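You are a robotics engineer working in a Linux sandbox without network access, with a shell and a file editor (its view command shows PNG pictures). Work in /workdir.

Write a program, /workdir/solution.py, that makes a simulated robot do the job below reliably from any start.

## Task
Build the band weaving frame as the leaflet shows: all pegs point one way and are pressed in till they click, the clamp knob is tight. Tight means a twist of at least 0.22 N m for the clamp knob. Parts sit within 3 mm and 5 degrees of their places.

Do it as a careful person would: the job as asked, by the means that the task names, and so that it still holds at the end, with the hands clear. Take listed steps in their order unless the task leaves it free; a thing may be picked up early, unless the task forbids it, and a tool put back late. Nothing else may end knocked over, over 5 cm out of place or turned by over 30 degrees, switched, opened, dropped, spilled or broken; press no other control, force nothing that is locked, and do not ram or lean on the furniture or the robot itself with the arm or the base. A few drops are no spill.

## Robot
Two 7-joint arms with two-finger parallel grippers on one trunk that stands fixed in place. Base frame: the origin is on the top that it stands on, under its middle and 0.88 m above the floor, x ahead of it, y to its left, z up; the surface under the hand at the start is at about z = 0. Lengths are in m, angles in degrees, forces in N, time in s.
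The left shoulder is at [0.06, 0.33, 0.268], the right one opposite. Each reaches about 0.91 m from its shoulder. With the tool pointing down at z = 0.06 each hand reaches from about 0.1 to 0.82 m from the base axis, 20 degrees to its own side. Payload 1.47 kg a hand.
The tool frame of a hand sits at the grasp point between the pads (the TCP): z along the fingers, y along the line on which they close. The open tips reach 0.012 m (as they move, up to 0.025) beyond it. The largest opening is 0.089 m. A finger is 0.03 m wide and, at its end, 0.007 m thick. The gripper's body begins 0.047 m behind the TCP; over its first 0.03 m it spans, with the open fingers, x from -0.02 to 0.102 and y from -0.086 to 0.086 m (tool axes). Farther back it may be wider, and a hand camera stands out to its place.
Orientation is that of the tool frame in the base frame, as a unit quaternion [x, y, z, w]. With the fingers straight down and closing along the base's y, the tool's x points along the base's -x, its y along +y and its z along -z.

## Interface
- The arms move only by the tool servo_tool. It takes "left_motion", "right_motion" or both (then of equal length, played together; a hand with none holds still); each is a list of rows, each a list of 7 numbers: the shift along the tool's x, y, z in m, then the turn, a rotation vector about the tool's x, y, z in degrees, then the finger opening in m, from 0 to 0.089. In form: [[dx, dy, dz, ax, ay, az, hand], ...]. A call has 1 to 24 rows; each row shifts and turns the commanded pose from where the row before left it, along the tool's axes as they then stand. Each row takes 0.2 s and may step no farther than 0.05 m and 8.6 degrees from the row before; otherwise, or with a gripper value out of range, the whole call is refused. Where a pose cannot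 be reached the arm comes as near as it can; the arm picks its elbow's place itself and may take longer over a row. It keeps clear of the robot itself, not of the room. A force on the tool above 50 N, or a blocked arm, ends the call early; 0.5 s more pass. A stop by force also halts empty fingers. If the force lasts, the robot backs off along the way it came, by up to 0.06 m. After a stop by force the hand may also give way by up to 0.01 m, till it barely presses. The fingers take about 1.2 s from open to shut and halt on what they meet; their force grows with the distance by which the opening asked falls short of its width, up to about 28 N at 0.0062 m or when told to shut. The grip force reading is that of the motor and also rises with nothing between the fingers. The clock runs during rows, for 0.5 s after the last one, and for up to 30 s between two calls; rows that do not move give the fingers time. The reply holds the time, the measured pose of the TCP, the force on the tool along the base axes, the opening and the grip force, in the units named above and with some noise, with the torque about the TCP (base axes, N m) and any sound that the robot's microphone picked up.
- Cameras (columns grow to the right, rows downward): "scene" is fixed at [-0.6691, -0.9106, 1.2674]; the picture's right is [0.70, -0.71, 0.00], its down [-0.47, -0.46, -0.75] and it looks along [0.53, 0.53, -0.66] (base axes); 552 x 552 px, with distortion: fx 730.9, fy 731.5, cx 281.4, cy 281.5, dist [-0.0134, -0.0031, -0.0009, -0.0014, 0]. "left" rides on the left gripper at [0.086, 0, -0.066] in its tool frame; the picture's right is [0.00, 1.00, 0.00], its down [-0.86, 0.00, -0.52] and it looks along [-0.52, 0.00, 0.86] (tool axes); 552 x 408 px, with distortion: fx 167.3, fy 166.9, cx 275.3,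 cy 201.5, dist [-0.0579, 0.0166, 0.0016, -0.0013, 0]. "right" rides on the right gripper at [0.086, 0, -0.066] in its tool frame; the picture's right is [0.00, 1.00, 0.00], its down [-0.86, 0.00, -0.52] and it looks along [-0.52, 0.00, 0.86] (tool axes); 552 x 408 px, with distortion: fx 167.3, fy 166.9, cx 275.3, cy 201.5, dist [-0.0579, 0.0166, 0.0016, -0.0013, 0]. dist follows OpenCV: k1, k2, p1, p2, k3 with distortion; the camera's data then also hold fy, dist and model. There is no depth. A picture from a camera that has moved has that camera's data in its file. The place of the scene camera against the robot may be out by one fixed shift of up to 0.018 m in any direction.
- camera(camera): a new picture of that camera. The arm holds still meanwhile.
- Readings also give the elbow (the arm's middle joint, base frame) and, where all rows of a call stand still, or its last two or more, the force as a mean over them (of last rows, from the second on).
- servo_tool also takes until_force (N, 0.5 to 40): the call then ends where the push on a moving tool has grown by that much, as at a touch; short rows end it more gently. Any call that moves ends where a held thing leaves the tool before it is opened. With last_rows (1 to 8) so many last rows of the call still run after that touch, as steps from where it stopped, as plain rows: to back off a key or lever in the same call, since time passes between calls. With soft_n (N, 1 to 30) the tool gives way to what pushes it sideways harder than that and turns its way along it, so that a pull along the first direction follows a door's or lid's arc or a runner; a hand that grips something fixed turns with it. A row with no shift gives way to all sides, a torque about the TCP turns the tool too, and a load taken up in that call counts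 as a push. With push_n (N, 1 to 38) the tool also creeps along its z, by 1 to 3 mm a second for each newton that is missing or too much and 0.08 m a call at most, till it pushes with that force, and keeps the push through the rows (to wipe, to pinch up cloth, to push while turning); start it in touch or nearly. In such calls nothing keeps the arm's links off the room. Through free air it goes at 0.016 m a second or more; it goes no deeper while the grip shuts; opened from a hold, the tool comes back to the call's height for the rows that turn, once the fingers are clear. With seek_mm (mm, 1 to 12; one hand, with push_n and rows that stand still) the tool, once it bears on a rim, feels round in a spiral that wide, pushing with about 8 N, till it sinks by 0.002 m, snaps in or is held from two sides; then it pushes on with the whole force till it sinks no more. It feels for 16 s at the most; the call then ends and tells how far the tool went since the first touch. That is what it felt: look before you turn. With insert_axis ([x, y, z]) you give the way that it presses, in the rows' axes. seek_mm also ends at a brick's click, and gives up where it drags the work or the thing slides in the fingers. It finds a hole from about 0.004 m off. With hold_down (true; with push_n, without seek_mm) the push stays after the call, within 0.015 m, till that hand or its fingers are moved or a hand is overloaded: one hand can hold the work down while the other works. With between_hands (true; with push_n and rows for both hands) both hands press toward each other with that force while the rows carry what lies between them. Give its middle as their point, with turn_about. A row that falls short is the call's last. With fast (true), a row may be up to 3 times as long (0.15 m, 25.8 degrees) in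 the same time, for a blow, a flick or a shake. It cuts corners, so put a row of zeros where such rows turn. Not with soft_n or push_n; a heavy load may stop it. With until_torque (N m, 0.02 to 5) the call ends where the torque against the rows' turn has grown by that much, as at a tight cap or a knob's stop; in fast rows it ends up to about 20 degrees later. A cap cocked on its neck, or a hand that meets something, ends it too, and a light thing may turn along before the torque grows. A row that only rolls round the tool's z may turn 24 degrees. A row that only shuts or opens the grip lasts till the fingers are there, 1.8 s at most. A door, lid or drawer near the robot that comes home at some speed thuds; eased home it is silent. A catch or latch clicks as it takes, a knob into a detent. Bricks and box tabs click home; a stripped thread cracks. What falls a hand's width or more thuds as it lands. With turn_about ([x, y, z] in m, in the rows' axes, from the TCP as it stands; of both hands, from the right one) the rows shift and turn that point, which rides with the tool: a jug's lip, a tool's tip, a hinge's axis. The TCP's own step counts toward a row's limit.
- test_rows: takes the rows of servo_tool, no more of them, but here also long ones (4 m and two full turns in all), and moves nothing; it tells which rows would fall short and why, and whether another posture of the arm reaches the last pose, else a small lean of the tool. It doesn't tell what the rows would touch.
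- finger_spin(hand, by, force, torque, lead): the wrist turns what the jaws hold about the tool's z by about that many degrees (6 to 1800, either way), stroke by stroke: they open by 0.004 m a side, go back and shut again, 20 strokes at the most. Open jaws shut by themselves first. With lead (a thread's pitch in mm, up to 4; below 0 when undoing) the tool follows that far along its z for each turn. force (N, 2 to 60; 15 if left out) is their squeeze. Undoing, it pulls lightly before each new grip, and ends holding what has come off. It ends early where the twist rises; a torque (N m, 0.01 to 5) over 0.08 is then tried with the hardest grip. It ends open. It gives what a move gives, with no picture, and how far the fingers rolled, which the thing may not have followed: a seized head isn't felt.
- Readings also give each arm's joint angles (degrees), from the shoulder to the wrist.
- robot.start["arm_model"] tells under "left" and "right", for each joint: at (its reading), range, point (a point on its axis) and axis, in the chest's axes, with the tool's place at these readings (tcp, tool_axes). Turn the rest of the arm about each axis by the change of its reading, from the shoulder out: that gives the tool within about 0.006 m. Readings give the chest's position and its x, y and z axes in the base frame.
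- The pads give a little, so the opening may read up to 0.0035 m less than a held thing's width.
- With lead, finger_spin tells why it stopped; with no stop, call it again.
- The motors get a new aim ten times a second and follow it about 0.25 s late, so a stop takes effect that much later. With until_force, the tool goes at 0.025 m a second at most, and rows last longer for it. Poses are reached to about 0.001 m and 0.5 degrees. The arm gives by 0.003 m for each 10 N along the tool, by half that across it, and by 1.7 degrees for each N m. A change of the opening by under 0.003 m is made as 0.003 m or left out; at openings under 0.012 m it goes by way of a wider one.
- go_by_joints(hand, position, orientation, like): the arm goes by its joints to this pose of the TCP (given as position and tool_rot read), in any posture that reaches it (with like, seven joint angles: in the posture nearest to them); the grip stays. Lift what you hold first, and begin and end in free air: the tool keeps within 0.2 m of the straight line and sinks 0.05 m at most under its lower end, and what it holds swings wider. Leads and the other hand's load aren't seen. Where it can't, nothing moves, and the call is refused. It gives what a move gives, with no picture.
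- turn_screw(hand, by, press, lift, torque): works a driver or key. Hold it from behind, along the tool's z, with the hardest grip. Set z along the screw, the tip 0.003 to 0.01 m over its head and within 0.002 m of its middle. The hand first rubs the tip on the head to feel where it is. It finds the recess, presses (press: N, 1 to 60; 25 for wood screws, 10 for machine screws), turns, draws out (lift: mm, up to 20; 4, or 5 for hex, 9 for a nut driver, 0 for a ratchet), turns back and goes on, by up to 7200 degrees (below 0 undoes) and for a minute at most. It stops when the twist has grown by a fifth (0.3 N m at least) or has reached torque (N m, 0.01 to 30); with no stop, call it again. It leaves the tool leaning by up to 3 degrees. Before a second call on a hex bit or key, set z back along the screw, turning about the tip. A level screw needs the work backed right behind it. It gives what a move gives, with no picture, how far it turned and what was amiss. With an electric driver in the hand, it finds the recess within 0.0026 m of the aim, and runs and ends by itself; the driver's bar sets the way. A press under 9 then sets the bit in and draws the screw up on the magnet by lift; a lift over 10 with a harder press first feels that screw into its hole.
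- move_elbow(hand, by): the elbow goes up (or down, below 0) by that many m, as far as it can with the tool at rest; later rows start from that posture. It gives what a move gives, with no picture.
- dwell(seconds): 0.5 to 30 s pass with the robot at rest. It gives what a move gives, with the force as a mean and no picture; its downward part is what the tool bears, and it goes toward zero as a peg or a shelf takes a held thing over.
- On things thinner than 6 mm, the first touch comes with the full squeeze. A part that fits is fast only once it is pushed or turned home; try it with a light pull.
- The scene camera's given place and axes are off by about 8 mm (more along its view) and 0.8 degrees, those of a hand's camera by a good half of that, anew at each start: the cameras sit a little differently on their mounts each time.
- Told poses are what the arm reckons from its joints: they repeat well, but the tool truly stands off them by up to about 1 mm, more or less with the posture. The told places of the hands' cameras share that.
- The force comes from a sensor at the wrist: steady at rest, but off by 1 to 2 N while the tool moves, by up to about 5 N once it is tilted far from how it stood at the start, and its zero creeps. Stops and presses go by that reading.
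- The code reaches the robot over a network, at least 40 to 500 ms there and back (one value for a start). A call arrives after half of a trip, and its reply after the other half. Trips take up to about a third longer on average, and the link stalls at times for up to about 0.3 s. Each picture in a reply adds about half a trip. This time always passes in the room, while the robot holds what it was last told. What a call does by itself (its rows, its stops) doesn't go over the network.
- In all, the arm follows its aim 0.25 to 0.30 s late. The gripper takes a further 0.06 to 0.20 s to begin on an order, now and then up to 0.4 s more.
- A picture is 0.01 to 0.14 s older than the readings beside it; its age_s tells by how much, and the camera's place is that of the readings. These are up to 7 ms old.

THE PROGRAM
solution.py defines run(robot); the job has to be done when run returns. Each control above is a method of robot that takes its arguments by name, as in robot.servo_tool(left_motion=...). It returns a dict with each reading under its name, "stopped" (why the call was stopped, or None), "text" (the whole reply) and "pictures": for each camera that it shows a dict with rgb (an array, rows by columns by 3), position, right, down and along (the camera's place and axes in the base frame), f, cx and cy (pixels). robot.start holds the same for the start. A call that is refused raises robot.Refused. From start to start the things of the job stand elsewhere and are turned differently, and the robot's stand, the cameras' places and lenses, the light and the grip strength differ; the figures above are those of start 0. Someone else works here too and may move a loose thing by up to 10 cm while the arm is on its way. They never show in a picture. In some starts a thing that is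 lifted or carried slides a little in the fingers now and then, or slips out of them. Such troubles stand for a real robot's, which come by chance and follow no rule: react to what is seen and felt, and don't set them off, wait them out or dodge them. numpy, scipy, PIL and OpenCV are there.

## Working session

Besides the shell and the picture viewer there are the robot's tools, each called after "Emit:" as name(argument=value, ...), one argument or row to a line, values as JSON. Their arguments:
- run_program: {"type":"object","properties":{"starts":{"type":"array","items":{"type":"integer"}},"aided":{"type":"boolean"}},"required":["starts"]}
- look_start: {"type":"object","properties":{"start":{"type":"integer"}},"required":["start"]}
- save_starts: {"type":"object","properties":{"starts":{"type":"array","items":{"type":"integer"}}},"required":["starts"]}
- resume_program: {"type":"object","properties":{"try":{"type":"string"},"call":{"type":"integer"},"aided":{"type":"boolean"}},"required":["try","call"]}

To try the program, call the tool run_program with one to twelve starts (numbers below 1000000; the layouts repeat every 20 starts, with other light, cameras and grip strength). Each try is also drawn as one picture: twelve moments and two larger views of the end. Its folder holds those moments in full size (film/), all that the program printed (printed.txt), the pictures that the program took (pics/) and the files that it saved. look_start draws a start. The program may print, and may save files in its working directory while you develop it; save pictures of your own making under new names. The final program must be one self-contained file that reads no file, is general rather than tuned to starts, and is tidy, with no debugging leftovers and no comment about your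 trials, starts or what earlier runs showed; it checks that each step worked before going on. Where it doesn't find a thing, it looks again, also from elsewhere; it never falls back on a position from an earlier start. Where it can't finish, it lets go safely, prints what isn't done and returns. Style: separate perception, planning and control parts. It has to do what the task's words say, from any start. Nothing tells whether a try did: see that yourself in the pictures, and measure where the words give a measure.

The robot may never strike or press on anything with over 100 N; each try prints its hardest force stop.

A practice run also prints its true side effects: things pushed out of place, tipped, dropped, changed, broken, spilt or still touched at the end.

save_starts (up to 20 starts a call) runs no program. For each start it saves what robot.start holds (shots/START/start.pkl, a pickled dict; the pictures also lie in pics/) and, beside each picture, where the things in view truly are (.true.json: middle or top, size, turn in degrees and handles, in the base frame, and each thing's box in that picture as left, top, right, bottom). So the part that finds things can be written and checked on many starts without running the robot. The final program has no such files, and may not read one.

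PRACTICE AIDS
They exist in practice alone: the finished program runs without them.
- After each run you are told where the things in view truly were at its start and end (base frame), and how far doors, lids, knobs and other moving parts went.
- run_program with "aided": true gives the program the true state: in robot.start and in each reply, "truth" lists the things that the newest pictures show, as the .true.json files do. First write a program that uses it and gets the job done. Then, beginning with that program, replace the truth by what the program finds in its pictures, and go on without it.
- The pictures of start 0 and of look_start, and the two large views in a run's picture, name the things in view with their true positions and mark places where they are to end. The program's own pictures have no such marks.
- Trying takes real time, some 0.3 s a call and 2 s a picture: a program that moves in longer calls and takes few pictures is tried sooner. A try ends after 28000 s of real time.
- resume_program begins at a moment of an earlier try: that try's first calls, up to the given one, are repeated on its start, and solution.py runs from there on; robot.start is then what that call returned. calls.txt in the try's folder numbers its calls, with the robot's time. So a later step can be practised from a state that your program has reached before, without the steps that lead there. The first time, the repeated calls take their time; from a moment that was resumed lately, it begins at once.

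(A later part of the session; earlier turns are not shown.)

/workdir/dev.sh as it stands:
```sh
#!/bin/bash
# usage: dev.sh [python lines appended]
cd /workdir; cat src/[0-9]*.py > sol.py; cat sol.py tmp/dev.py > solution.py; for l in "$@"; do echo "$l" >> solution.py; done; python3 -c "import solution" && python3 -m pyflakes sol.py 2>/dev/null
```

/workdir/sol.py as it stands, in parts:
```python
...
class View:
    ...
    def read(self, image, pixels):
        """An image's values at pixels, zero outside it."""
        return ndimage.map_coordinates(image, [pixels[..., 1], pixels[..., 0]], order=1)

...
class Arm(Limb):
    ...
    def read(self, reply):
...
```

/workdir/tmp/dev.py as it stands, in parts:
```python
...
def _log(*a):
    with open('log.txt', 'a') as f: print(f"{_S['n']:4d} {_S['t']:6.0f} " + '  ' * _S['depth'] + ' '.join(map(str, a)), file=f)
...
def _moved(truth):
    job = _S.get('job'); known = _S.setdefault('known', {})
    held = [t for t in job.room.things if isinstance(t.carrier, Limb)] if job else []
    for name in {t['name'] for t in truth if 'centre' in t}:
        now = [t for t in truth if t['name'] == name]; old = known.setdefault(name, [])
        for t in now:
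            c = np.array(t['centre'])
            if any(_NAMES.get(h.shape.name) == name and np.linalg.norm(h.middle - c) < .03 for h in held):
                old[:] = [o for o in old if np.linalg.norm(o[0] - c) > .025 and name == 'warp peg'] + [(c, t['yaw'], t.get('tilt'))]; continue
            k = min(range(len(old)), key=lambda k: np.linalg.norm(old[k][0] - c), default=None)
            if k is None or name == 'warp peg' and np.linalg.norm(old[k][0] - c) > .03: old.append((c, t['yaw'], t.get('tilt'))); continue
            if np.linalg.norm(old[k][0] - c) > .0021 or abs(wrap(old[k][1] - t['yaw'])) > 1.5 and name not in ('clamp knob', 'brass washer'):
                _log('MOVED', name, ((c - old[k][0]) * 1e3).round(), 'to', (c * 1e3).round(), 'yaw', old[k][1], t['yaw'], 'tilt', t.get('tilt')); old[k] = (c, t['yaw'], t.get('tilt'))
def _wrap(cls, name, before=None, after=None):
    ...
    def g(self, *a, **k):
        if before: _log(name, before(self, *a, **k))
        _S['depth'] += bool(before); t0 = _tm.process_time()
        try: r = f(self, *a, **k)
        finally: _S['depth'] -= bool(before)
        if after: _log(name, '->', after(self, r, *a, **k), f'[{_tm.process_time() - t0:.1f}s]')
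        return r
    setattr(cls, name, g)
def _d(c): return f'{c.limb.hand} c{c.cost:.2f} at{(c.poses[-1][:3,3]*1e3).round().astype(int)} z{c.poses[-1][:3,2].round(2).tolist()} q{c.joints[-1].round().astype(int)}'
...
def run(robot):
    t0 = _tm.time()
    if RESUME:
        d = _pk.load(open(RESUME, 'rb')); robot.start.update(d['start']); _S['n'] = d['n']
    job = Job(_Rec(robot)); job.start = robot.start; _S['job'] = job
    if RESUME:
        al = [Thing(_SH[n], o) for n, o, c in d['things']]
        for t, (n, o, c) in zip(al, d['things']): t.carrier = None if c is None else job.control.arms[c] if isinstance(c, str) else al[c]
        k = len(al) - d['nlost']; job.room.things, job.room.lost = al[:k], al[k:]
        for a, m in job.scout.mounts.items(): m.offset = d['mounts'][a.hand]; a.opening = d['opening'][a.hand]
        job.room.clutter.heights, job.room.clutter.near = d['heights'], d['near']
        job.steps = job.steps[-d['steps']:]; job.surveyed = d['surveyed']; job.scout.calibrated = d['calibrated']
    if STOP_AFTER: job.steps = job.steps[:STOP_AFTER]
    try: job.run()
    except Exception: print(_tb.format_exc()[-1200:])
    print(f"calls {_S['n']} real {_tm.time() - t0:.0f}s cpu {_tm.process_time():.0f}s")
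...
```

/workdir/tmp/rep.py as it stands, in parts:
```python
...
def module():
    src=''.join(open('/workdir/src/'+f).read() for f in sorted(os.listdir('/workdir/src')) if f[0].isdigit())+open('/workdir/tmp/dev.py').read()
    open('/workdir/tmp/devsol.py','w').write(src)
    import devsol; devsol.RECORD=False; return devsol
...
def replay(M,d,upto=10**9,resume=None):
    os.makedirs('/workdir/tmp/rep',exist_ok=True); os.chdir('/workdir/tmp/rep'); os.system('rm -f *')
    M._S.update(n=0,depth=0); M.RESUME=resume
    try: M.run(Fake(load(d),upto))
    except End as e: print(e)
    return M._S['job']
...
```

Emit:
run_program(
  starts=[1,4,0,17],
  aided=true,
)

```text
start 1: the program ran to its end; ended at 2 s after 1 calls; force stops 0; side effects: none; picture: runs/026_start1/film.png
truly, at the start (base frame, m): weaving frame base middle [0.28, -0.025, 0.053], turned 82.0 degrees; short frame post middle [0.208, -0.236, 0.01], turned -83.0 degrees; tall frame post middle [0.275, -0.324, 0.01], turned -81.0 degrees; tension block middle [0.314, 0.216, 0.031], turned -89.0 degrees; brass washer middle [0.2, 0.274, 0.019], turned -89.0 degrees; warp peg middle [0.209, 0.425, 0.024], turned -89.0 degrees; dark heddle peg middle [0.209, 0.379, 0.024], turned -89.0 degrees; warp peg middle [0.21, 0.333, 0.024], turned -89.0 degrees; warp peg middle [0.329, 0.427, 0.024], turned -89.0 degrees; warp peg middle [0.329, 0.381, 0.024], turned -89.0 degrees; warp peg middle [0.33, 0.335, 0.024], turned -89.0 degrees; warp peg middle [0.331, 0.289, 0.024], turned -89.0 degrees; clamp knob middle [0.201, 0.204, 0.018], turned -89.0 degrees; weaving frame leaflet middle [0.53, 0.045, 0.133], turned -90.0 degrees; stapler arm middle [0.252, 0.497, 0.041],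 turned to -0.0 degrees (shut 0.0, open 9.0); mount board card middle [0.45, 0.42, 0.002], turned -90.0 degrees
truly, at the end (base frame, m): weaving frame base middle [0.28, -0.025, 0.053], turned 82.0 degrees; short frame post middle [0.208, -0.236, 0.01], turned -83.0 degrees; tall frame post middle [0.275, -0.324, 0.01], turned -81.0 degrees; tension block middle [0.314, 0.216, 0.031], turned -89.0 degrees; brass washer middle [0.2, 0.274, 0.019], turned -89.0 degrees; warp peg middle [0.209, 0.425, 0.024], turned -89.0 degrees; dark heddle peg middle [0.209, 0.379, 0.024], turned -89.0 degrees; warp peg middle [0.21, 0.333, 0.024], turned -89.0 degrees; warp peg middle [0.329, 0.427, 0.024], turned -89.0 degrees; warp peg middle [0.329, 0.381, 0.024], turned -89.0 degrees; warp peg middle [0.33, 0.335, 0.024], turned -89.0 degrees; warp peg middle [0.331, 0.289, 0.024], turned -89.0 degrees; clamp knob middle [0.201, 0.204, 0.018], turned -89.0 degrees; weaving frame leaflet middle [0.53, 0.045, 0.133], turned -90.0 degrees; stapler arm middle [0.252, 0.497, 0.041], turned to -0.0 degrees (shut 0.0, open 9.0); gummed tape dispenser lever middle [0.155, 0.772, 0.186], turned to -0.0 degrees (shut 0.0, open 65.0)
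truly, parts that move: stapler arm turns from 0 (shut) to 9 (open) degrees: -0 at the start, -0 to -0 on the way, -0 at the end; gummed tape dispenser lever turns from 0 (shut) to 65 (open) degrees: -0 at the start, -0 to -0 on the way, -0 at the end
, line 1605, in approach
    self.park(room.other(arm))
    ~~~~~~~~~^^^^^^^^^^^^^^^^^
  File "solution.py", line 1599, in park
    self.travel(arm, REST)
    ~~~~~~~~~~~^^^^^^^^^^^
  File "solution.py", line 1619, in travel
    refused = self.swing(arm, posture)
  File "solution.py", line 1636, in swing
    self.call('go_by_joints', hand=arm.hand, position=pose[:3, 3].tolist(), like=posture.tolist(),
    ~~~~~~~~~^^^^^^^^^^^^^^^^^^^^^^^^^^^^^^^^^^^^^^^^^^^^^^^^^^^^^^^^^^^^^^^^^^^^^^^^^^^^^^^^^^^^^
              orientation=Rotation.from_matrix(pose[:3, :3]).as_quat().tolist())
              ^^^^^^^^^^^^^^^^^^^^^^^^^^^^^^^^^^^^^^^^^^^^^^^^^^^^^^^^^^^^^^^^^^
  File "solution.py", line 1530, in call
    reply = getattr(self.robot, name)(**arguments)
  File "solution.py", line 2211, in f
    if r.get('truth'): _moved(r['truth']); _S['truth'] = r['truth']
                       ~~~~~~^^^^^^^^^^^^
  File "solution.py", line 2228, in _moved
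    if k is None or name == 'warp peg' and np.linalg.norm(old[k][0] - c) > .03: old.append((c, t['yaw'], t.get('tilt'))); continue
                                                                                               ~^^^^^^^
KeyError: 'yaw'

calls 1 real 3s cpu 1s

start 4: the program ran to its end; ended at 3 s after 1 calls; force stops 0; side effects: none; picture: runs/026_start4/film.png
truly, at the start (base frame, m): weaving frame base middle [0.249, 0.06, 0.053], turned 124.0 degrees; short frame post middle [0.199, -0.16, 0.01], turned 95.0 degrees; tall frame post middle [0.249, -0.233, 0.01], turned -96.0 degrees; tension block middle [0.314, 0.309, 0.031], turned -86.0 degrees; brass washer middle [0.197, 0.362, 0.019], turned -86.0 degrees; warp peg middle [0.199, 0.513, 0.024], turned -86.0 degrees; dark heddle peg middle [0.202, 0.467, 0.024], turned -86.0 degrees; warp peg middle [0.205, 0.421, 0.024], turned -86.0 degrees; warp peg middle [0.318, 0.521, 0.024], turned -86.0 degrees; warp peg middle [0.321, 0.475, 0.024], turned -86.0 degrees; warp peg middle [0.324, 0.429, 0.024], turned -86.0 degrees; warp peg middle [0.327, 0.383, 0.024], turned -86.0 degrees; clamp knob middle [0.202, 0.292, 0.018], turned -86.0 degrees; gummed tape dispenser lever middle [0.155, 0.872, 0.186], turned to -0.0 degrees (shut 0.0, open 65.0); weaving frame leaflet middle [0.53, 0.145, 0.133], turned -90.0 degrees; rubber stamp middle [0.12, 0.71, 0.039], turned -90.0 degrees
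truly, at the end (base frame, m): weaving frame base middle [0.249, 0.06, 0.053], turned 124.0 degrees; short frame post middle [0.199, -0.16, 0.01], turned 95.0 degrees; tall frame post middle [0.249, -0.233, 0.01], turned -96.0 degrees; tension block middle [0.314, 0.309, 0.031], turned -86.0 degrees; brass washer middle [0.197, 0.362, 0.019], turned -86.0 degrees; warp peg middle [0.199, 0.513, 0.024], turned -86.0 degrees; dark heddle peg middle [0.202, 0.467, 0.024], turned -86.0 degrees; warp peg middle [0.205, 0.421, 0.024], turned -86.0 degrees; warp peg middle [0.318, 0.521, 0.024], turned -86.0 degrees; warp peg middle [0.321, 0.475, 0.024], turned -86.0 degrees; warp peg middle [0.324, 0.429, 0.024], turned -86.0 degrees; warp peg middle [0.327, 0.383, 0.024], turned -86.0 degrees; clamp knob middle [0.202, 0.292, 0.018], turned -86.0 degrees; gummed tape dispenser lever middle [0.155, 0.872, 0.186], turned to -0.0 degrees (shut 0.0, open 65.0); weaving frame leaflet middle [0.53, 0.145, 0.133], turned -90.0 degrees; rubber stamp middle [0.12, 0.71, 0.039], turned -90.0 degrees
truly, parts that move: gummed tape dispenser lever turns from 0 (shut) to 65 (open) degrees: -0 at the start, -0 to -0 on the way, -0 at the end
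^^^^
  File "solution.py", line 2236, in g
    try: r = f(self, *a, **k)
             ~^^^^^^^^^^^^^^^
  File "solution.py", line 1583, in feel
    if self.servo({arm: arm.rows_to(goal, step) + [arm.row()]}, until_force=float(force - borne)):
       ~~~~~~~~~~^^^^^^^^^^^^^^^^^^^^^^^^^^^^^^^^^^^^^^^^^^^^^^^^^^^^^^^^^^^^^^^^^^^^^^^^^^^^^^^^
  File "solution.py", line 2281, in _servo
    r = _sv(self, m, **o)
  File "solution.py", line 1552, in servo
    self.call('servo_tool', **{name: rows[first:first + 24] for name, rows in motions.items()}, **options)
    ~~~~~~~~~^^^^^^^^^^^^^^^^^^^^^^^^^^^^^^^^^^^^^^^^^^^^^^^^^^^^^^^^^^^^^^^^^^^^^^^^^^^^^^^^^^^^^^^^^^^^^
  File "solution.py", line 1530, in call
    reply = getattr(self.robot, name)(**arguments)
  File "solution.py", line 2211, in f
    if r.get('truth'): _moved(r['truth']); _S['truth'] = r['truth']
                       ~~~~~~^^^^^^^^^^^^
  File "solution.py", line 2228, in _moved
    if k is None or name == 'warp peg' and np.linalg.norm(old[k][0] - c) > .03: old.append((c, t['yaw'], t.get('tilt'))); continue
                                                                                               ~^^^^^^^
KeyError: 'yaw'

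calls 1 real 3s cpu 1s

start 0: the program ran to its end; ended at 3 s after 1 calls; force stops 0; side effects: none; picture: runs/026_start0/film.png
truly, at the start (base frame, m): weaving frame base middle [0.266, -0.122, 0.053], turned 118.0 degrees; short frame post middle [0.244, -0.337, 0.01], turned -86.0 degrees; tall frame post middle [0.242, -0.415, 0.01], turned -99.0 degrees; tension block middle [0.319, 0.11, 0.027], turned -74.0 degrees; brass washer middle [0.21, 0.17, 0.019], turned -90.0 degrees; warp peg middle [0.221, 0.321, 0.024], turned -90.0 degrees; dark heddle peg middle [0.221, 0.275, 0.024], turned -90.0 degrees; warp peg middle [0.221, 0.229, 0.024], turned -90.0 degrees; warp peg middle [0.341, 0.321, 0.024], turned -90.0 degrees; warp peg middle [0.341, 0.275, 0.024], turned -90.0 degrees; warp peg middle [0.341, 0.229, 0.024], turned -90.0 degrees; warp peg middle [0.341, 0.183, 0.024], turned -90.0 degrees; clamp knob middle [0.21, 0.1, 0.018], turned -90.0 degrees; weaving frame leaflet middle [0.53, -0.055, 0.133], turned -90.0 degrees; mount board card middle [0.45, 0.32, 0.002], turned -90.0 degrees; repair ticket middle [0.43, 0.51, 0.001], turned -90.0 degrees
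truly, at the end (base frame, m): weaving frame base middle [0.266, -0.122, 0.053], turned 118.0 degrees; short frame post middle [0.244, -0.337, 0.01], turned -86.0 degrees; tall frame post middle [0.242, -0.415, 0.01], turned -99.0 degrees; tension block middle [0.319, 0.11, 0.027], turned -74.0 degrees; brass washer middle [0.21, 0.17, 0.019], turned -90.0 degrees; warp peg middle [0.221, 0.321, 0.024], turned -90.0 degrees; dark heddle peg middle [0.221, 0.275, 0.024], turned -90.0 degrees; warp peg middle [0.221, 0.229, 0.024], turned -90.0 degrees; warp peg middle [0.341, 0.321, 0.024], turned -90.0 degrees; warp peg middle [0.341, 0.275, 0.024], turned -90.0 degrees; warp peg middle [0.341, 0.229, 0.024], turned -90.0 degrees; warp peg middle [0.341, 0.183, 0.024], turned -90.0 degrees; clamp knob middle [0.21, 0.1, 0.018], turned -90.0 degrees; weaving frame leaflet middle [0.53, -0.055, 0.133], turned -90.0 degrees; gummed tape dispenser lever middle [0.155, 0.672, 0.186], turned to -0.0 degrees (shut 0.0, open 65.0); stapler arm middle [0.223, 0.399, 0.041], turned to -0.0 degrees (shut 0.0, open 9.0)
truly, parts that move: gummed tape dispenser lever turns from 0 (shut) to 65 (open) degrees: -0 at the start, -0 to -0 on the way, -0 at the end; stapler arm turns from 0 (shut) to 9 (open) degrees: -0 at the start, -0 to -0 on the way, -0 at the end
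, line 1605, in approach
    self.park(room.other(arm))
    ~~~~~~~~~^^^^^^^^^^^^^^^^^
  File "solution.py", line 1599, in park
    self.travel(arm, REST)
    ~~~~~~~~~~~^^^^^^^^^^^
  File "solution.py", line 1619, in travel
    refused = self.swing(arm, posture)
  File "solution.py", line 1636, in swing
    self.call('go_by_joints', hand=arm.hand, position=pose[:3, 3].tolist(), like=posture.tolist(),
    ~~~~~~~~~^^^^^^^^^^^^^^^^^^^^^^^^^^^^^^^^^^^^^^^^^^^^^^^^^^^^^^^^^^^^^^^^^^^^^^^^^^^^^^^^^^^^^
              orientation=Rotation.from_matrix(pose[:3, :3]).as_quat().tolist())
              ^^^^^^^^^^^^^^^^^^^^^^^^^^^^^^^^^^^^^^^^^^^^^^^^^^^^^^^^^^^^^^^^^^
  File "solution.py", line 1530, in call
    reply = getattr(self.robot, name)(**arguments)
  File "solution.py", line 2211, in f
    if r.get('truth'): _moved(r['truth']); _S['truth'] = r['truth']
                       ~~~~~~^^^^^^^^^^^^
  File "solution.py", line 2228, in _moved
    if k is None or name == 'warp peg' and np.linalg.norm(old[k][0] - c) > .03: old.append((c, t['yaw'], t.get('tilt'))); continue
                                                                                               ~^^^^^^^
KeyError: 'yaw'

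calls 1 real 4s cpu 1s

start 17: the program ran to its end; ended at 3 s after 1 calls; force stops 0; side effects: none; picture: runs/026_start17/film.png
truly, at the start (base frame, m): weaving frame base middle [0.244, -0.068, 0.053], turned 0.0 degrees; short frame post middle [0.187, -0.215, 0.01], turned -82.0 degrees; tall frame post middle [0.27, -0.325, 0.01], turned -82.0 degrees; tension block middle [0.316, 0.124, 0.018], turned 38.0 degrees; brass washer middle [0.21, 0.27, 0.019], turned -90.0 degrees; warp peg middle [0.221, 0.421, 0.024], turned -90.0 degrees; dark heddle peg middle [0.221, 0.375, 0.024], turned -90.0 degrees; warp peg middle [0.221, 0.329, 0.024], turned -90.0 degrees; warp peg middle [0.341, 0.421, 0.024], turned -90.0 degrees; warp peg middle [0.341, 0.375, 0.024], turned -90.0 degrees; warp peg middle [0.341, 0.329, 0.024], turned -90.0 degrees; warp peg middle [0.341, 0.283, 0.024], turned -90.0 degrees; clamp knob middle [0.21, 0.2, 0.018], turned -90.0 degrees; weaving frame leaflet middle [0.53, 0.045, 0.133], turned -90.0 degrees; stapler arm middle [0.23, 0.49, 0.041], turned to -0.0 degrees (shut 0.0, open 9.0); mount board card middle [0.45, 0.42, 0.002], turned -90.0 degrees
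truly, at the end (base frame, m): weaving frame base middle [0.244, -0.068, 0.053], turned 0.0 degrees; short frame post middle [0.187, -0.215, 0.01], turned -82.0 degrees; tall frame post middle [0.27, -0.325, 0.01], turned -82.0 degrees; tension block middle [0.316, 0.124, 0.018], turned 38.0 degrees; brass washer middle [0.21, 0.27, 0.019], turned -90.0 degrees; warp peg middle [0.221, 0.421, 0.024], turned -90.0 degrees; dark heddle peg middle [0.221, 0.375, 0.024], turned -90.0 degrees; warp peg middle [0.221, 0.329, 0.024], turned -90.0 degrees; warp peg middle [0.341, 0.421, 0.024], turned -90.0 degrees; warp peg middle [0.341, 0.375, 0.024], turned -90.0 degrees; warp peg middle [0.341, 0.329, 0.024], turned -90.0 degrees; warp peg middle [0.341, 0.283, 0.024], turned -90.0 degrees; clamp knob middle [0.21, 0.2, 0.018], turned -90.0 degrees; weaving frame leaflet middle [0.53, 0.045, 0.133], turned -90.0 degrees; stapler arm middle [0.23, 0.49, 0.041], turned to -0.0 degrees (shut 0.0, open 9.0); mount board card middle [0.45, 0.42, 0.002], turned -90.0 degrees
truly, parts that move: stapler arm turns from 0 (shut) to 9 (open) degrees: -0 at the start, -0 to -0 on the way, -0 at the end
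^^^^
  File "solution.py", line 2236, in g
    try: r = f(self, *a, **k)
             ~^^^^^^^^^^^^^^^
  File "solution.py", line 1583, in feel
    if self.servo({arm: arm.rows_to(goal, step) + [arm.row()]}, until_force=float(force - borne)):
       ~~~~~~~~~~^^^^^^^^^^^^^^^^^^^^^^^^^^^^^^^^^^^^^^^^^^^^^^^^^^^^^^^^^^^^^^^^^^^^^^^^^^^^^^^^
  File "solution.py", line 2281, in _servo
    r = _sv(self, m, **o)
  File "solution.py", line 1552, in servo
    self.call('servo_tool', **{name: rows[first:first + 24] for name, rows in motions.items()}, **options)
    ~~~~~~~~~^^^^^^^^^^^^^^^^^^^^^^^^^^^^^^^^^^^^^^^^^^^^^^^^^^^^^^^^^^^^^^^^^^^^^^^^^^^^^^^^^^^^^^^^^^^^^
  File "solution.py", line 1530, in call
    reply = getattr(self.robot, name)(**arguments)
  File "solution.py", line 2211, in f
    if r.get('truth'): _moved(r['truth']); _S['truth'] = r['truth']
                       ~~~~~~^^^^^^^^^^^^
  File "solution.py", line 2228, in _moved
    if k is None or name == 'warp peg' and np.linalg.norm(old[k][0] - c) > .03: old.append((c, t['yaw'], t.get('tilt'))); continue
                                                                                               ~^^^^^^^
KeyError: 'yaw'

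calls 1 real 4s cpu 1s
```

```bash
cd /workdir && python3 - <<'E'
p='tmp/dev.py'; s=open(p).read()
s=s.replace("for name in {t['name'] for t in truth if 'centre' in t}:","for name in {t['name'] for t in truth if 'centre' in t and 'yaw' in t}:")
s=s.replace("now = [t for t in truth if t['name'] == name]","now = [t for t in truth if t['name'] == name and 'yaw' in t]")
s=s.replace("""        if after: _log(name, '->', after(self, r, *a, **k), f'[{_tm.process_time() - t0:.1f}s]')""","""        if after:
            try: _log(name, '->', after(self, r, *a, **k), f'[{_tm.process_time() - t0:.1f}s]')
            except Exception as e: _log('DEVERR', name, repr(e))""")
s=s.replace("print(_tb.format_exc()[-1200:])","_log(_tb.format_exc()); print(_tb.format_exc()[-300:])")
open(p,'w').write(s)
E
cd tmp; python3 -c "
import rep; M=rep.module(); M.STOP_AFTER=1; rep.replay(M,'025_start1',200)"; tail -5 rep/log.txt | cut -c1-200; cd ..; ./dev.sh STOP_AFTER=5 VERBOSE=True
```

```text
diverged at 71: go_by_joints vs camera
   0      0 survey 
  24     35   take_stock -> missing [] views 5 [0.4s]
  24     35   take_stock -> missing [] views 5 [0.0s]
  55     78   take_stock -> missing [] views 13 [7.7s]
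  68    105   MOVED pattern weight [  0. -80.   0.] to [620. 370.  23.] yaw 90.0 90.0 tilt 0
```

```bash
cd /workdir && sed -i "s/if k is None or name == 'warp peg' and np.linalg.norm/if k is None or (name == 'warp peg' or name not in _NAMES.values()) and np.linalg.norm/" tmp/dev.py && ./dev.sh STOP_AFTER=5 VERBOSE=True
```

```text
(no output)
```

Emit:
run_program(
  starts=[1,4,17],
  aided=true,
)

```text
start 1: the program ran to its end; ended at 757 s after 447 calls; force stops 0; side effects: inkle tall peg3 is still touched; picture: runs/027_start1/film.png
truly, at the start (base frame, m): weaving frame base middle [0.28, -0.025, 0.053], turned 82.0 degrees; short frame post middle [0.208, -0.236, 0.01], turned -83.0 degrees; tall frame post middle [0.275, -0.324, 0.01], turned -81.0 degrees; tension block middle [0.314, 0.216, 0.031], turned -89.0 degrees; brass washer middle [0.2, 0.274, 0.019], turned -89.0 degrees; warp peg middle [0.209, 0.425, 0.024], turned -89.0 degrees; dark heddle peg middle [0.209, 0.379, 0.024], turned -89.0 degrees; warp peg middle [0.21, 0.333, 0.024], turned -89.0 degrees; warp peg middle [0.329, 0.427, 0.024], turned -89.0 degrees; warp peg middle [0.329, 0.381, 0.024], turned -89.0 degrees; warp peg middle [0.33, 0.335, 0.024], turned -89.0 degrees; warp peg middle [0.331, 0.289, 0.024], turned -89.0 degrees; clamp knob middle [0.201, 0.204, 0.018], turned -89.0 degrees; weaving frame leaflet middle [0.53, 0.045, 0.133], turned -90.0 degrees; stapler arm middle [0.252, 0.497, 0.041], turned to -0.0 degrees (shut 0.0, open 9.0); mount board card middle [0.45, 0.42, 0.002], turned -90.0 degrees
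truly, at the end (base frame, m): weaving frame base middle [0.309, -0.022, 0.053], turned 100.0 degrees; short frame post middle [0.271, -0.049, 0.119], turned 99.0 degrees; tall frame post middle [0.248, 0.084, 0.137], turned 100.0 degrees; tension block middle [0.314, 0.217, 0.031], turned -89.0 degrees; brass washer middle [0.2, 0.275, 0.019], turned -89.0 degrees; warp peg middle [0.208, 0.426, 0.024], turned -89.0 degrees; dark heddle peg middle [0.209, 0.38, 0.024], turned -89.0 degrees; warp peg middle [0.21, 0.334, 0.024], turned -89.0 degrees; warp peg middle [0.328, 0.428, 0.024], turned -89.0 degrees; warp peg middle [0.329, 0.382, 0.024], turned -89.0 degrees; warp peg middle [0.33, 0.336, 0.024], turned -89.0 degrees; warp peg middle [0.206, -0.602, 0.375], turned 30.0 degrees; clamp knob middle [0.201, 0.205, 0.018], turned -89.0 degrees; gummed tape dispenser lever middle [0.155, 0.772, 0.186], turned to -0.0 degrees (shut 0.0, open 65.0); bag sealer plug middle [0.393, -0.67, 0.085], turned -90.0 degrees; stapler arm middle [0.252, 0.497, 0.041], turned to -0.0 degrees (shut 0.0, open 9.0)
truly, parts that move: stapler arm turns from 0 (shut) to 9 (open) degrees: -0 at the start, -0 to -0 on the way, -0 at the end; gummed tape dispenser lever turns from 0 (shut) to 65 (open) degrees: -0 at the start, -0 to -0 on the way, -0 at the end; kitchen scale tare button slides from 0 (shut) to 2 (open) mm: -0 at the start, -0 to -0 on the way, -0 at the end; bag sealer arm turns from 20 (shut) to 0 (open) degrees: 20 at the start, 20 to 20 on the way, 20 at the end
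peg 1 of the short post: there is no place for the warp peg in this grip
peg 1 of the short post: there is no place for the warp peg in this grip
peg 1 of the short post: there is no place for the warp peg in this grip
peg 1 of the short post: there is no place for the warp peg in this grip
peg 1 of the short post: there is no place for the warp peg in this grip
peg 1 of the short post: there is no place for the warp peg in this grip
clearing the right hand: there is no place for the warp peg in this grip
Not done: peg 1 of the short post, peg 2 of the short post.
calls 447 real 1370s cpu 178s

start 4: the program ran to its end; ended at 1056 s after 623 calls; force stops 0; side effects: none; picture: runs/027_start4/film.png
truly, at the start (base frame, m): weaving frame base middle [0.249, 0.06, 0.053], turned 124.0 degrees; short frame post middle [0.199, -0.16, 0.01], turned 95.0 degrees; tall frame post middle [0.249, -0.233, 0.01], turned -96.0 degrees; tension block middle [0.314, 0.309, 0.031], turned -86.0 degrees; brass washer middle [0.197, 0.362, 0.019], turned -86.0 degrees; warp peg middle [0.199, 0.513, 0.024], turned -86.0 degrees; dark heddle peg middle [0.202, 0.467, 0.024], turned -86.0 degrees; warp peg middle [0.205, 0.421, 0.024], turned -86.0 degrees; warp peg middle [0.318, 0.521, 0.024], turned -86.0 degrees; warp peg middle [0.321, 0.475, 0.024], turned -86.0 degrees; warp peg middle [0.324, 0.429, 0.024], turned -86.0 degrees; warp peg middle [0.327, 0.383, 0.024], turned -86.0 degrees; clamp knob middle [0.202, 0.292, 0.018], turned -86.0 degrees; gummed tape dispenser lever middle [0.155, 0.872, 0.186], turned to -0.0 degrees (shut 0.0, open 65.0); weaving frame leaflet middle [0.53, 0.145, 0.133], turned -90.0 degrees; rubber stamp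 middle [0.12, 0.71, 0.039], turned -90.0 degrees
truly, at the end (base frame, m): weaving frame base middle [0.309, 0.069, 0.053], turned 100.0 degrees; short frame post middle [0.271, 0.042, 0.119], turned 100.0 degrees; tall frame post middle [0.248, 0.175, 0.137], turned 100.0 degrees; tension block middle [0.315, 0.312, 0.031], turned -86.0 degrees; brass washer middle [0.197, 0.364, 0.019], turned -86.0 degrees; warp peg middle [0.198, 0.515, 0.024], turned -86.0 degrees; dark heddle peg middle [0.201, 0.469, 0.024], turned -86.0 degrees; warp peg middle [0.204, 0.424, 0.024], turned -86.0 degrees; warp peg middle [0.318, 0.524, 0.024], turned -86.0 degrees; warp peg middle [0.321, 0.478, 0.024], turned -86.0 degrees; warp peg middle [0.324, 0.432, 0.024], turned -86.0 degrees; warp peg middle [0.327, 0.386, 0.024], turned -86.0 degrees; clamp knob middle [0.202, 0.294, 0.018], turned -86.0 degrees; bag sealer arm middle [0.11, -0.784, 0.141], turned to 20.0 degrees (shut 20.0, open 0.0); stapler arm middle [0.171, 0.6, 0.041], turned to -0.0 degrees (shut 0.0, open 9.0); bag sealer plug middle [0.393, -0.57, 0.085], turned -90.0 degrees
truly, parts that move: gummed tape dispenser lever turns from 0 (shut) to 65 (open) degrees: -0 at the start, -0 to -0 on the way, -0 at the end; stapler arm turns from 0 (shut) to 9 (open) degrees: -0 at the start, -0 to -0 on the way, -0 at the end; kitchen scale tare button slides from 0 (shut) to 2 (open) mm: -0 at the start, -0 to -0 on the way, -0 at the end; bag sealer arm turns from 20 (shut) to 0 (open) degrees: 20 at the start, 20 to 20 on the way, 20 at the end
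the short post: the left arm is refused its way
the short post: the left arm finds no clear way
peg 1 of the short post: the fingers shut to 26 mm, which is not the warp peg
peg 1 of the short post: the fingers shut to 26 mm, which is not the warp peg
peg 1 of the short post: the fingers shut to 26 mm, which is not the warp peg
peg 1 of the short post: the fingers shut to 26 mm, which is not the warp peg
peg 1 of the short post: the fingers shut to 26 mm, which is not the warp peg
peg 1 of the short post: the fingers shut to 26 mm, which is not the warp peg
Not done: peg 1 of the short post, peg 2 of the short post.
calls 623 real 1612s cpu 164s

start 17: the program ran to its end; ended at 1307 s after 676 calls; force stops 0; side effects: none; picture: runs/027_start17/film.png
truly, at the start (base frame, m): weaving frame base middle [0.244, -0.068, 0.053], turned 0.0 degrees; short frame post middle [0.187, -0.215, 0.01], turned -82.0 degrees; tall frame post middle [0.27, -0.325, 0.01], turned -82.0 degrees; tension block middle [0.316, 0.124, 0.018], turned 38.0 degrees; brass washer middle [0.21, 0.27, 0.019], turned -90.0 degrees; warp peg middle [0.221, 0.421, 0.024], turned -90.0 degrees; dark heddle peg middle [0.221, 0.375, 0.024], turned -90.0 degrees; warp peg middle [0.221, 0.329, 0.024], turned -90.0 degrees; warp peg middle [0.341, 0.421, 0.024], turned -90.0 degrees; warp peg middle [0.341, 0.375, 0.024], turned -90.0 degrees; warp peg middle [0.341, 0.329, 0.024], turned -90.0 degrees; warp peg middle [0.341, 0.283, 0.024], turned -90.0 degrees; clamp knob middle [0.21, 0.2, 0.018], turned -90.0 degrees; weaving frame leaflet middle [0.53, 0.045, 0.133], turned -90.0 degrees; stapler arm middle [0.23, 0.49, 0.041], turned to -0.0 degrees (shut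 0.0, open 9.0); mount board card middle [0.45, 0.42, 0.002], turned -90.0 degrees
truly, at the end (base frame, m): weaving frame base middle [0.309, -0.071, 0.053], turned 115.0 degrees; short frame post middle [0.279, -0.107, 0.119], turned 115.0 degrees; tall frame post middle [0.222, 0.016, 0.137], turned 115.0 degrees; tension block middle [0.316, 0.124, 0.018], turned 37.0 degrees; brass washer middle [0.21, 0.273, 0.019], turned -90.0 degrees; warp peg middle [0.22, 0.424, 0.024], turned -90.0 degrees; dark heddle peg middle [0.221, 0.378, 0.024], turned -90.0 degrees; warp peg middle [0.221, 0.332, 0.024], turned -90.0 degrees; warp peg middle [0.34, 0.425, 0.024], turned -90.0 degrees; warp peg middle [0.341, 0.379, 0.024], turned -90.0 degrees; warp peg middle [0.341, 0.333, 0.024], turned -90.0 degrees; warp peg middle [0.341, 0.287, 0.024], turned -90.0 degrees; clamp knob middle [0.211, 0.203, 0.018], turned -90.0 degrees; bag sealer plug middle [0.393, -0.67, 0.085], turned -90.0 degrees; stapler arm middle [0.23, 0.49, 0.041], turned to -0.0 degrees (shut 0.0, open 9.0); rubber stamp middle [0.12, 0.61, 0.039], turned -90.0 degrees
truly, parts that move: stapler arm turns from 0 (shut) to 9 (open) degrees: -0 at the start, -0 to -0 on the way, -0 at the end; kitchen scale tare button slides from 0 (shut) to 2 (open) mm: -0 at the start, -0 to -0 on the way, -0 at the end; gummed tape dispenser lever turns from 0 (shut) to 65 (open) degrees: -0 at the start, -0 to -0 on the way, -0 at the end
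the short post: no hand can bring the short post to its place
peg 1 of the short post: the fingers shut to 26 mm, which is not the warp peg
peg 1 of the short post: the fingers shut to 26 mm, which is not the warp peg
peg 1 of the short post: the fingers shut to 26 mm, which is not the warp peg
peg 1 of the short post: the fingers shut to 26 mm, which is not the warp peg
peg 1 of the short post: the fingers shut to 26 mm, which is not the warp peg
peg 1 of the short post: the fingers shut to 26 mm, which is not the warp peg
Not done: peg 1 of the short post, peg 2 of the short post.
calls 676 real 1808s cpu 169s
```

```bash
cd /workdir; cat > tmp/lg.sh <<'E'
#!/bin/bash
# lg.sh run from to : log lines without survey details
awk -v a=${2:-0} -v b=${3:-99999} '$1 ~ /^[0-9]+$/ && $1>=a && $1<=b' /workdir/runs/$1/log.txt | grep -v -E 'take_stock|survey ->' | cut -c1-${W:-200}
E
chmod +x tmp/lg.sh; tmp/lg.sh 027_start1 0 260
```

```text
   0      0 survey 
  89    135 === STEP setting the base before the robot
  89    135 first_pick -> g3 left c0.00 at[238 -19  64] z[-0.01, 0.0, -1.0] q[ 63   3   0 145   0  33 -35]  [0.5s]
  98    166 confirm True base err[ 0.4  1.1 -0.5] yaw 82.0/82.0 tilt 0 ev122/123,0.88
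 100    172 feel -> left left[0.9 0.1 0.2] F[0.  0.  0.8] [0.0s]
 103    178 MOVED weaving frame base [ 0.  0. 61.] to [280. -25. 133.] yaw 82.0 82.0 tilt 0
 103    178 onward -> left c0.92 at[269 -27  64] z[-0.0, -0.0, -1.0] q[ 59   6   0 140   0  33 -20] [0.0s]
 104    179 MOVED weaving frame base [ 31.   3. -46.] to [311. -22.  87.] yaw 82.0 100.0 tilt 1
 105    179 sight -> base err[-0.2  1.5 -0.9] yaw 100.0/100.0 tilt 1 ev42/42,0.81 slid[ 0.5  0.  -0.4] [-0.1  0.2 -0. ] [0.2s]
 106    180 slide_in 
 111    187   feel -> left left[ 1.1  0.7 -1.5] F[-0.3 -0.2 -5.3] [0.0s]
 111    187 slide_in -> out -0.5 F[-0.3 -0.2 -5.3] [0.0s]
 113    192 feel -> left left[-0.6  0.8 -0.2] F[ 0.  -0.1  0.5] [0.0s]
 114    192 === STEP the short post
 114    192 first_pick -> g3 left c0.41 at[ 246 -232   31] z[-0.42, -0.05, -0.91] q[  64   44    0   88   27   60 -125]  [1.1s]
 119    200 confirm True short post err[0.9 0.5 0.4] yaw -83.0/-83.0 tilt 0 ev72/72,0.98
 121    205 feel -> left left[ 0.6 -0.2 -0.8] F[0.  0.2 0.8] [0.0s]
 124    210 MOVED short frame post [ 1. -2. 61.] to [ 209. -238.   90.] yaw -83.0 -83.0 tilt 0
 124    210 onward -> left c0.42 at[292 -45 156] z[-0.89, -0.15, -0.42] q[ 36  34  -1  97  41 102  33] [0.0s]
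 125    213 MOVED short frame post [45. 17. 72.] to [ 254. -221.  162.] yaw -83.0 -39.0 tilt 22
 126    215 MOVED short frame post [40. 40. 70.] to [ 294. -181.  232.] yaw -39.0 13.0 tilt 42
 127    216 MOVED short frame post [22. 64. 69.] to [ 316. -117.  301.] yaw 13.0 65.0 tilt 57
 128    218 MOVED short frame post [ -46.   68. -132.] to [270. -49. 169.] yaw 65.0 100.0 tilt 90
 129    218 sight -> short post err[-0.2  0.7  1.1] yaw 99.9/100.0 tilt 90 ev59/61,0.74 slid[-1.1 -0.   0.7] [ 0.  -1.2  0.1] | base err[0.2 0.6 0.3] yaw 99.8/100.0 tilt 0 ev93/94,0.91 [0.3s]
 130    219 slide_in 
 138    228   feel -> left left[ -0.   -0.  -34.5] F[-0.1  0.5  1.3] [0.0s]
 146    237   feel -> left left[ -0.6  -0.1 -34.6] F[-0.2  0.7  1.2] [0.0s]
 154    246   feel -> left left[  0.6   0.1 -34.7] F[-0.3  0.3  1. ] [0.0s]
 160    253   feel -> left left[ -0.4   0.3 -34.5] F[-0.2  0.3  1. ] [0.0s]
 168    262   feel -> left left[ -0.6   0.5 -34.5] F[-0.3  0.6  0.8] [0.0s]
 173    268   feel -> left left[  0.5  -0.1 -34.6] F[-0.1 -0.1  0.8] [0.0s]
 179    274   feel -> left left[  0.2   0.6 -34.4] F[-0.1  0.1  0.9] [0.0s]
 187    283   feel -> left left[ -0.   -0.1 -34.8] F[-0.3  0.4  1.4] [0.0s]
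 195    292   feel -> left left[ -0.5  -0.3 -34.7] F[-0.3  0.2  1.3] [0.0s]
 200    301   MOVED short frame post [  0.  -2. -35.] to [270. -49. 119.] yaw 100.0 100.0 tilt 89
 203    304   feel -> left left[-0.5  0.4 -2.8] F[ 0.1 -0.4  1. ] [0.0s]
 203    304 slide_in -> out 0.8 F[ 0.1 -0.4  1. ] [0.4s]
 205    310 feel -> left left[ 0.1  0.1 -0.2] F[-0.1  0.2  0.5] [0.0s]
 206    310 in_place -> True short post err[-0.1  1.1  0.6] yaw 99.9/99.0 tilt 90 ev59/62,0.83 [0.3s]
 206    310 === STEP the tall post
 206    310 first_pick -> g6 right c0.10 at[ 319 -317   31] z[-0.48, -0.08, -0.87] q[  4   7   1 146  -3  56  -2]  [1.2s]
 215    324 confirm True tall post err[ 0.3 -0.5  0.6] yaw -80.9/-81.0 tilt 0 ev90/90,0.98
 218    332 feel -> right left[-0.4  0.5  0.4] F[ 0.8 -1.   0.1] [0.0s]
 221    337 MOVED tall frame post [ 0.  1. 61.] to [ 276. -324.   91.] yaw -81.0 -81.0 tilt 1
 221    337 onward -> right c0.02 at[267  88 181] z[-0.86, -0.15, -0.48] q[  46   41    0   78   34  113 -146] [0.0s]
 222    339 MOVED tall frame post [78. 63. 72.] to [ 354. -261.  163.] yaw -81.0 -34.0 tilt 15
 223    340 MOVED tall frame post [38. 99. 76.] to [ 392. -162.  239.] yaw -34.0 15.0 tilt 28
 224    342 MOVED tall frame post [-60. 127. -36.] to [332. -35. 203.] yaw 15.0 66.0 tilt 65
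 225    343 MOVED tall frame post [-84. 120. -15.] to [248.  85. 188.] yaw 66.0 100.0 tilt 90
 226    343 sight -> tall post err[-0.1  0.5 -0.5] yaw 99.7/100.0 tilt 90 ev80/83,0.90 slid[ 0.   0.4 -0.4] [ 0.  -0.2  0.3] | base err[ 0.7  0.1 -0.4] yaw 99.6/100.0 tilt 0 ev60/62,0.92 [0.3s]
 227    345 slide_in 
 229    350   MOVED tall frame post [ -1.   0. -36.] to [248.  84. 137.] yaw 100.0 100.0 tilt 90
 229    350   feel -> right left[ 0.5 -0.3 -1.2] F[ 2.3 -2.3  1. ] [0.0s]
 229    350 slide_in -> out -0.8 F[ 2.3 -2.3  1. ] [0.0s]
 231    355 feel -> right left[ 0.6  0.4 -0.1] F[ 2.1 -2.4 -0.3] [0.0s]
 232    355 in_place -> True tall post err[ 0.8  0.3 -0.5] yaw 99.6/100.0 tilt 90 ev77/82,0.83 [0.3s]
 232    355 === STEP peg 1 of the short post
 232    355 first_pick -> g5 right c0.26 at[322 289  39] z[0.21, 0.0, -0.98] q[  70   49    0   77  -14   50 -102]  [5.3s]
 236    365 confirm True warp peg err[0.2 0.7 1.2] yaw -89.0/-89.0 tilt 90 ev48/50,0.96
 238    370 feel -> right left[ 0.6 -0.9 -0.3] F[-0.2  0.3  0.2] [0.0s]
 241    375 onward -> right c0.00 at[325 -40 100] z[-0.2, -0.03, -0.98] q[ 44   4   0 134   9  52  29] [1.0s]
 245    381 sight -> warp peg err[-1.7 -0.3 -9.4] yaw 99.6/100.0 tilt 90 ev26/30,0.95 slid[ -2.7  -0.6 -10.2] [-0.  26.1 -0. ] | short post err[-0.6  0.1  0.5] yaw 99.7/99.0 tilt 90 ev7/10,0.83 [0.7s]
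 245    381 TROUBLE there is no place for the warp peg in this grip
 245    381 survey 
```

```bash
cd /workdir && tmp/lg.sh 027_start4 80 330 | grep -v 'MOVED.*post' | head -70; echo; tmp/lg.sh 027_start17 80 400 | grep -v 'MOVED.*post'| head -70
```

```text
  82    149 confirm True base err[ 1.6  0.8 -0.1] yaw 124.2/124.0 tilt 0 ev122/125,0.92
  84    156 feel -> right left[ 0.6 -0.8  0.5] F[ 0.  -0.4  0. ] [0.0s]
  87    162 MOVED weaving frame base [-1. -2. 60.] to [249.  59. 134.] yaw 124.0 124.0 tilt 0
  87    162 onward -> right c0.08 at[268  64  63] z[0.0, 0.0, -1.0] q[ 62  11   0 134   0  35 -38] [0.0s]
  88    163 MOVED weaving frame base [ 61.  11. -48.] to [310.  70.  86.] yaw 124.0 100.0 tilt 0
  89    163 sight -> base err[1.  0.3 0. ] yaw 99.7/100.0 tilt 0 ev43/47,0.80 slid[0.6 0.  0.5] [-0.2 -0.1  0.1] [0.3s]
  90    165 slide_in 
  95    173   feel -> right left[-0.3  0.8 -2.3] F[ 0.3 -0.1 -6.8] [0.0s]
  95    173 slide_in -> out 0.3 F[ 0.3 -0.1 -6.8] [0.0s]
  97    177 feel -> right left[-0.7 -0.4 -0.6] F[-0.1 -0.2  0. ] [0.0s]
  98    177 === STEP the short post
  98    177 first_pick -> g4 left c0.54 at[ 157 -164   31] z[0.59, 0.05, -0.81] q[ 91  29   0 116 -49  51 133]  [1.4s]
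 110    202 REFUSED go_by_joints it found no way there; nothing moved
 110    202 TROUBLE the left arm is refused its way
 110    202 survey 
 159    278 === STEP the short post
 159    278 first_pick -> g4 left c0.54 at[ 158 -164   32] z[0.59, 0.05, -0.81] q[ 91  29   0 116 -49  51 133]  [1.2s]
 171    304 confirm True short post err[-1.7 -0.2  1.2] yaw 94.6/95.0 tilt 0 ev70/70,0.97
 173    310 feel -> left left[ 0.   0.8 -0.2] F[ 0.1 -0.1  0.1] [0.0s]
 176    316 onward -> left c0.01 at[291  45 161] z[-0.8, -0.14, -0.59] q[ 29  17   1 115  31  94  29] [0.1s]
 176    316 TROUBLE the left arm finds no clear way
 176    316 survey 
 210    368 === STEP the short post
 210    368 onward -> left c0.01 at[292  45 161] z[-0.8, -0.14, -0.59] q[ 29  17   1 115  31  94  29] [0.0s]
 218    382 sight -> short post err[ 0.  -0.2  0.8] yaw 99.7/100.0 tilt 90 ev55/60,0.70 slid[0.1 0.8 0.6] [ 0.3  1.1 -0.2] | base err[-0.7 -0.2  0.2] yaw 99.9/100.0 tilt 0 ev104/104,0.97 [0.3s]
 220    386 slide_in 
 228    395   feel -> left left[ -0.7   0.2 -34.9] F[-0.5  0.5  0.6] [0.0s]
 235    404   feel -> left left[ -0.4   0.3 -35.1] F[-0.5  0.1  1. ] [0.0s]
 240    411   feel -> left left[ -0.4  -0.5 -34.8] F[-0.6  0.5  0.6] [0.0s]
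 249    422   feel -> left left[ -0.2   0.9 -34.9] F[-0.4  0.4  0.4] [0.0s]
 257    432   feel -> left left[ -0.1   0.5 -35.2] F[-0.6  0.5  0.5] [0.0s]
 262    438   feel -> left left[  0.1   0.1 -35.2] F[-0.5  0.6  0.7] [0.0s]
 270    448   feel -> left left[ -0.8   0.3 -34.3] F[-0.1  0.3 -0.4] [0.0s]
 278    458   feel -> left left[  0.4  -0.  -34.8] F[-0.1 -0.9  0.4] [0.0s]
 283    464   feel -> left left[ -0.   -0.1 -35.1] F[-0.3  0.3  0.3] [0.0s]
 291    474   feel -> left left[  0.2   0.1 -34.8] F[-0.6  0.5  0.6] [0.0s]
 296    480   feel -> left left[ -0.2   0.  -34.9] F[-0.5  0.6  0.6] [0.0s]
 304    490   feel -> left left[ -0.6   0.5 -34.9] F[-0.5  0.5  0.5] [0.0s]
 312    500   feel -> left left[ -0.6  -0.3 -35. ] F[-0.3  0.7  0.3] [0.0s]
 320    510   feel -> left left[ -0.9   0.4 -34.9] F[-0.5  0.5  0.5] [0.0s]
 330    526   feel -> left left[ 0.3 -0.7 -2.9] F[-0.4  0.6  0.4] [0.0s]
 330    526 slide_in -> out 0.9 F[-0.4  0.6  0.4] [0.6s]

  91    164 === STEP setting the base before the robot
  91    164 first_pick -> g3 left c0.00 at[245 -25  63] z[-0.0, 0.01, -1.0] q[  63    5    0  143    0   33 -118]  [0.5s]
 101    206 confirm True base err[ 0.7  0.9 -1. ] yaw -0.2/0.0 tilt 0 ev118/118,0.97
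 103    213 feel -> left left[ 0.2  0.3 -0.6] F[-0.3 -0.2  0.4] [0.0s]
 106    220 MOVED weaving frame base [ 1.  1. 59.] to [245. -67. 132.] yaw 0.0 0.0 tilt 0
 106    220 onward -> left c2.95 at[272 -88  64] z[-0.0, -0.0, -1.0] q[ 63  15   0 128   0  37  -2] [0.1s]
 107    222 MOVED weaving frame base [-27. -24.   5.] to [218. -91. 137.] yaw 0.0 21.0 tilt 4
 108    223 MOVED weaving frame base [-32. -14.   8.] to [ 186. -105.  145.] yaw 21.0 43.0 tilt 7
 109    225 MOVED weaving frame base [125.  34. -59.] to [311. -71.  86.] yaw 43.0 115.0 tilt 1
 110    225 sight -> base err[ 0.2  1.3 -1.6] yaw 114.9/115.0 tilt 1 ev41/41,0.94 slid[ 1.1 -1.1 -0.5] [-0.2 -0.1 -0.1] [0.3s]
 111    227 slide_in 
 114    233   feel -> left left[ 0.9  0.6 -1.1] F[-0.9 -1.5 -4.9] [0.0s]
 114    233 slide_in -> out -0.9 F[-0.9 -1.5 -4.9] [0.0s]
 116    238 feel -> left left[-0.1  0.1 -0.4] F[-0.3 -0.1  0.3] [0.0s]
 117    238 === STEP the short post
 117    238 TROUBLE no hand can bring the short post to its place
 117    238 survey 
 191    367 === STEP the short post
 191    367 first_pick -> g8 right c0.82 at[ 198 -213   30] z[-0.42, -0.06, -0.91] q[  31  -11    0  167   12   48 -168] via [ 255.  -247.9] [1.7s]
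 199    387 confirm True short post err[ 0.9  0.4 -0.3] yaw -81.6/-82.0 tilt 0 ev71/72,0.98
 201    393 feel -> right left[0.4 0.1 0.4] F[-0.3 -0.2  0.4] [0.0s]
 204    400 onward -> right c1.83 at[ 205 -161   30] z[0.21, -0.37, -0.91] q[ 62 -10   2 166 -31  42 151] [0.0s]
 212    414 sight -> short post err[ 0.3  1.4 -0.2] yaw 30.3/30.0 tilt 0 ev40/45,0.95 slid[ 0.2  0.5 -0.1] [ 0.2  1.3 -0.1] [0.2s]
 213    416 slide_in 
 218    424   feel -> right left[-0.2 -0.5 -1.5] F[ 0.  -0.3  3.2] [0.0s]
 218    424 slide_in -> out -0.5 F[ 0.  -0.3  3.2] [0.0s]
 220    429 feel -> right left[ 0.   0.4 -0.3] F[0.7 0.  0.1] [0.0s]
 220    429 first_pick -> g4 right c0.56 at[ 189 -134   30] z[0.29, -0.51, -0.81] q[ 74   2   2 155 -30  54 161]  [1.1s]
 222    432 confirm True short post err[0.2 1.2 0. ] yaw 30.3/30.0 tilt 0 ev72/72,0.98
 224    438 feel -> right left[ 0.1  0.2 -0. ] F[ 0.9 -0.2  0.3] [0.0s]
 227    444 onward -> right c0.54 at[298 -98 160] z[-0.74, -0.34, -0.59] q[ 37  23   0 105  10 105  10] [0.0s]
 231    451 sight -> short post err[-1.4  0.2  0.2] yaw 114.4/114.0 tilt 90 ev53/58,0.73 slid[-1.3 -0.4 -0.6] [ 0.1 -0.3 -0. ] | base err[-1.3  0.1 -1.1] yaw 114.9/115.0 tilt 0 ev114/120,0.97 [0.3s]
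 232    453 slide_in 
 240    467   feel -> right left[ 0.3  0.5 -2.7] F[-0.4 -0.2  0.7] [0.0s]
 240    467 slide_in -> out 0.7 F[-0.4 -0.2  0.7] [0.0s]
 242    473 feel -> right left[-0.2 -0.5  0.9] F[-0.4  0.2  0.4] [0.0s]
 243    473 in_place -> True short post err[-0.8  0.3 -0.9] yaw 115.0/115.0 tilt 90 ev52/62,0.80 [0.3s]
 243    473 === STEP the tall post
 243    473 first_pick -> g0 right c1.26 at[ 355 -313   29] z[-0.7, -0.1, -0.71] q[ 31  28 -26 124   8  77 169]  [0.7s]
 249    483 confirm True tall post err[ 1.   0.7 -0.3] yaw -82.1/-82.0 tilt 0 ev76/82,0.96
 253    492 feel -> right left[-0.   0.4 -1.2] F[-0.6 -0.1  0.2] [0.0s]
 256    499 onward -> right c0.00 at[240  25 220] z[-0.64, -0.3, -0.71] q[ 51  19   0  97  19 105  24] [0.0s]
 263    510 sight -> tall post err[-2.5 -0.2  0.4] yaw 115.2/116.0 tilt 90 ev69/74,0.82 slid[-1.7 -0.5 -0.3] [ 0.  -0.1  0. ] | base err[-1.  -0.1 -0.5] yaw 114.9/115.0 tilt 0 ev95/102,0.47 [0.3s]
 264    512 slide_in 
 272    523   feel -> right left[ -0.5  -1.1 -34.4] F[-0.8 -0.1  0.8] [0.0s]
 280    538   feel -> right left[ 0.4 -0.3 -2.9] F[-0.6 -0.   0.6] [0.0s]
 280    538 slide_in -> out 0.9 F[-0.6 -0.   0.6] [0.1s]
 282    542 feel -> right left[-0.1 -0.3  0.2] F[-0.5  0.   0.3] [0.0s]
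 283    542 in_place -> True tall post err[ 0.2  0.  -0.8] yaw 114.8/115.0 tilt 90 ev78/82,0.88 [0.3s]
 283    542 === STEP peg 1 of the short post
 283    542 first_pick -> g0 right c0.13 at[298 329  38] z[-0.14, -0.0, -0.99] q[  68   66    0   45    8   72 -115]  [4.0s]
 288    555 confirm True warp peg err[-0.1  0.1  0.3] yaw -90.0/-90.0 tilt 90 ev46/50,0.98
 290    562 feel -> right left[ 0.6  0.4 -0.2] F[-0.4 -0.1  0.1] [0.0s]
 292    566 TROUBLE the fingers shut to 26 mm, which is not the warp peg
 293    569 feel -> right left[-0.1 -0.1  0.3] F[-0.4  0.  -0.1] [0.0s]
 293    569 survey 
 351    670 === STEP peg 1 of the short post
 351    670 first_pick -> g0 right c0.13 at[297 330  38] z[-0.14, -0.0, -0.99] q[  68   67    0   44    8   72 -115]  [3.9s]
 363    700 confirm True warp peg err[-0.4  0.4  0.2] yaw -90.1/-90.0 tilt 90 ev47/50,0.98
 368    711 feel -> right left[ 0.1 -0.1  0.8] F[-0.5  0.1  0. ] [0.0s]
 370    714 TROUBLE the fingers shut to 26 mm, which is not the warp peg
 371    717 feel -> right left[-0.1  0.1  0.5] F[-0.7 -0.2 -0.4] [0.0s]
 371    717 survey 
```

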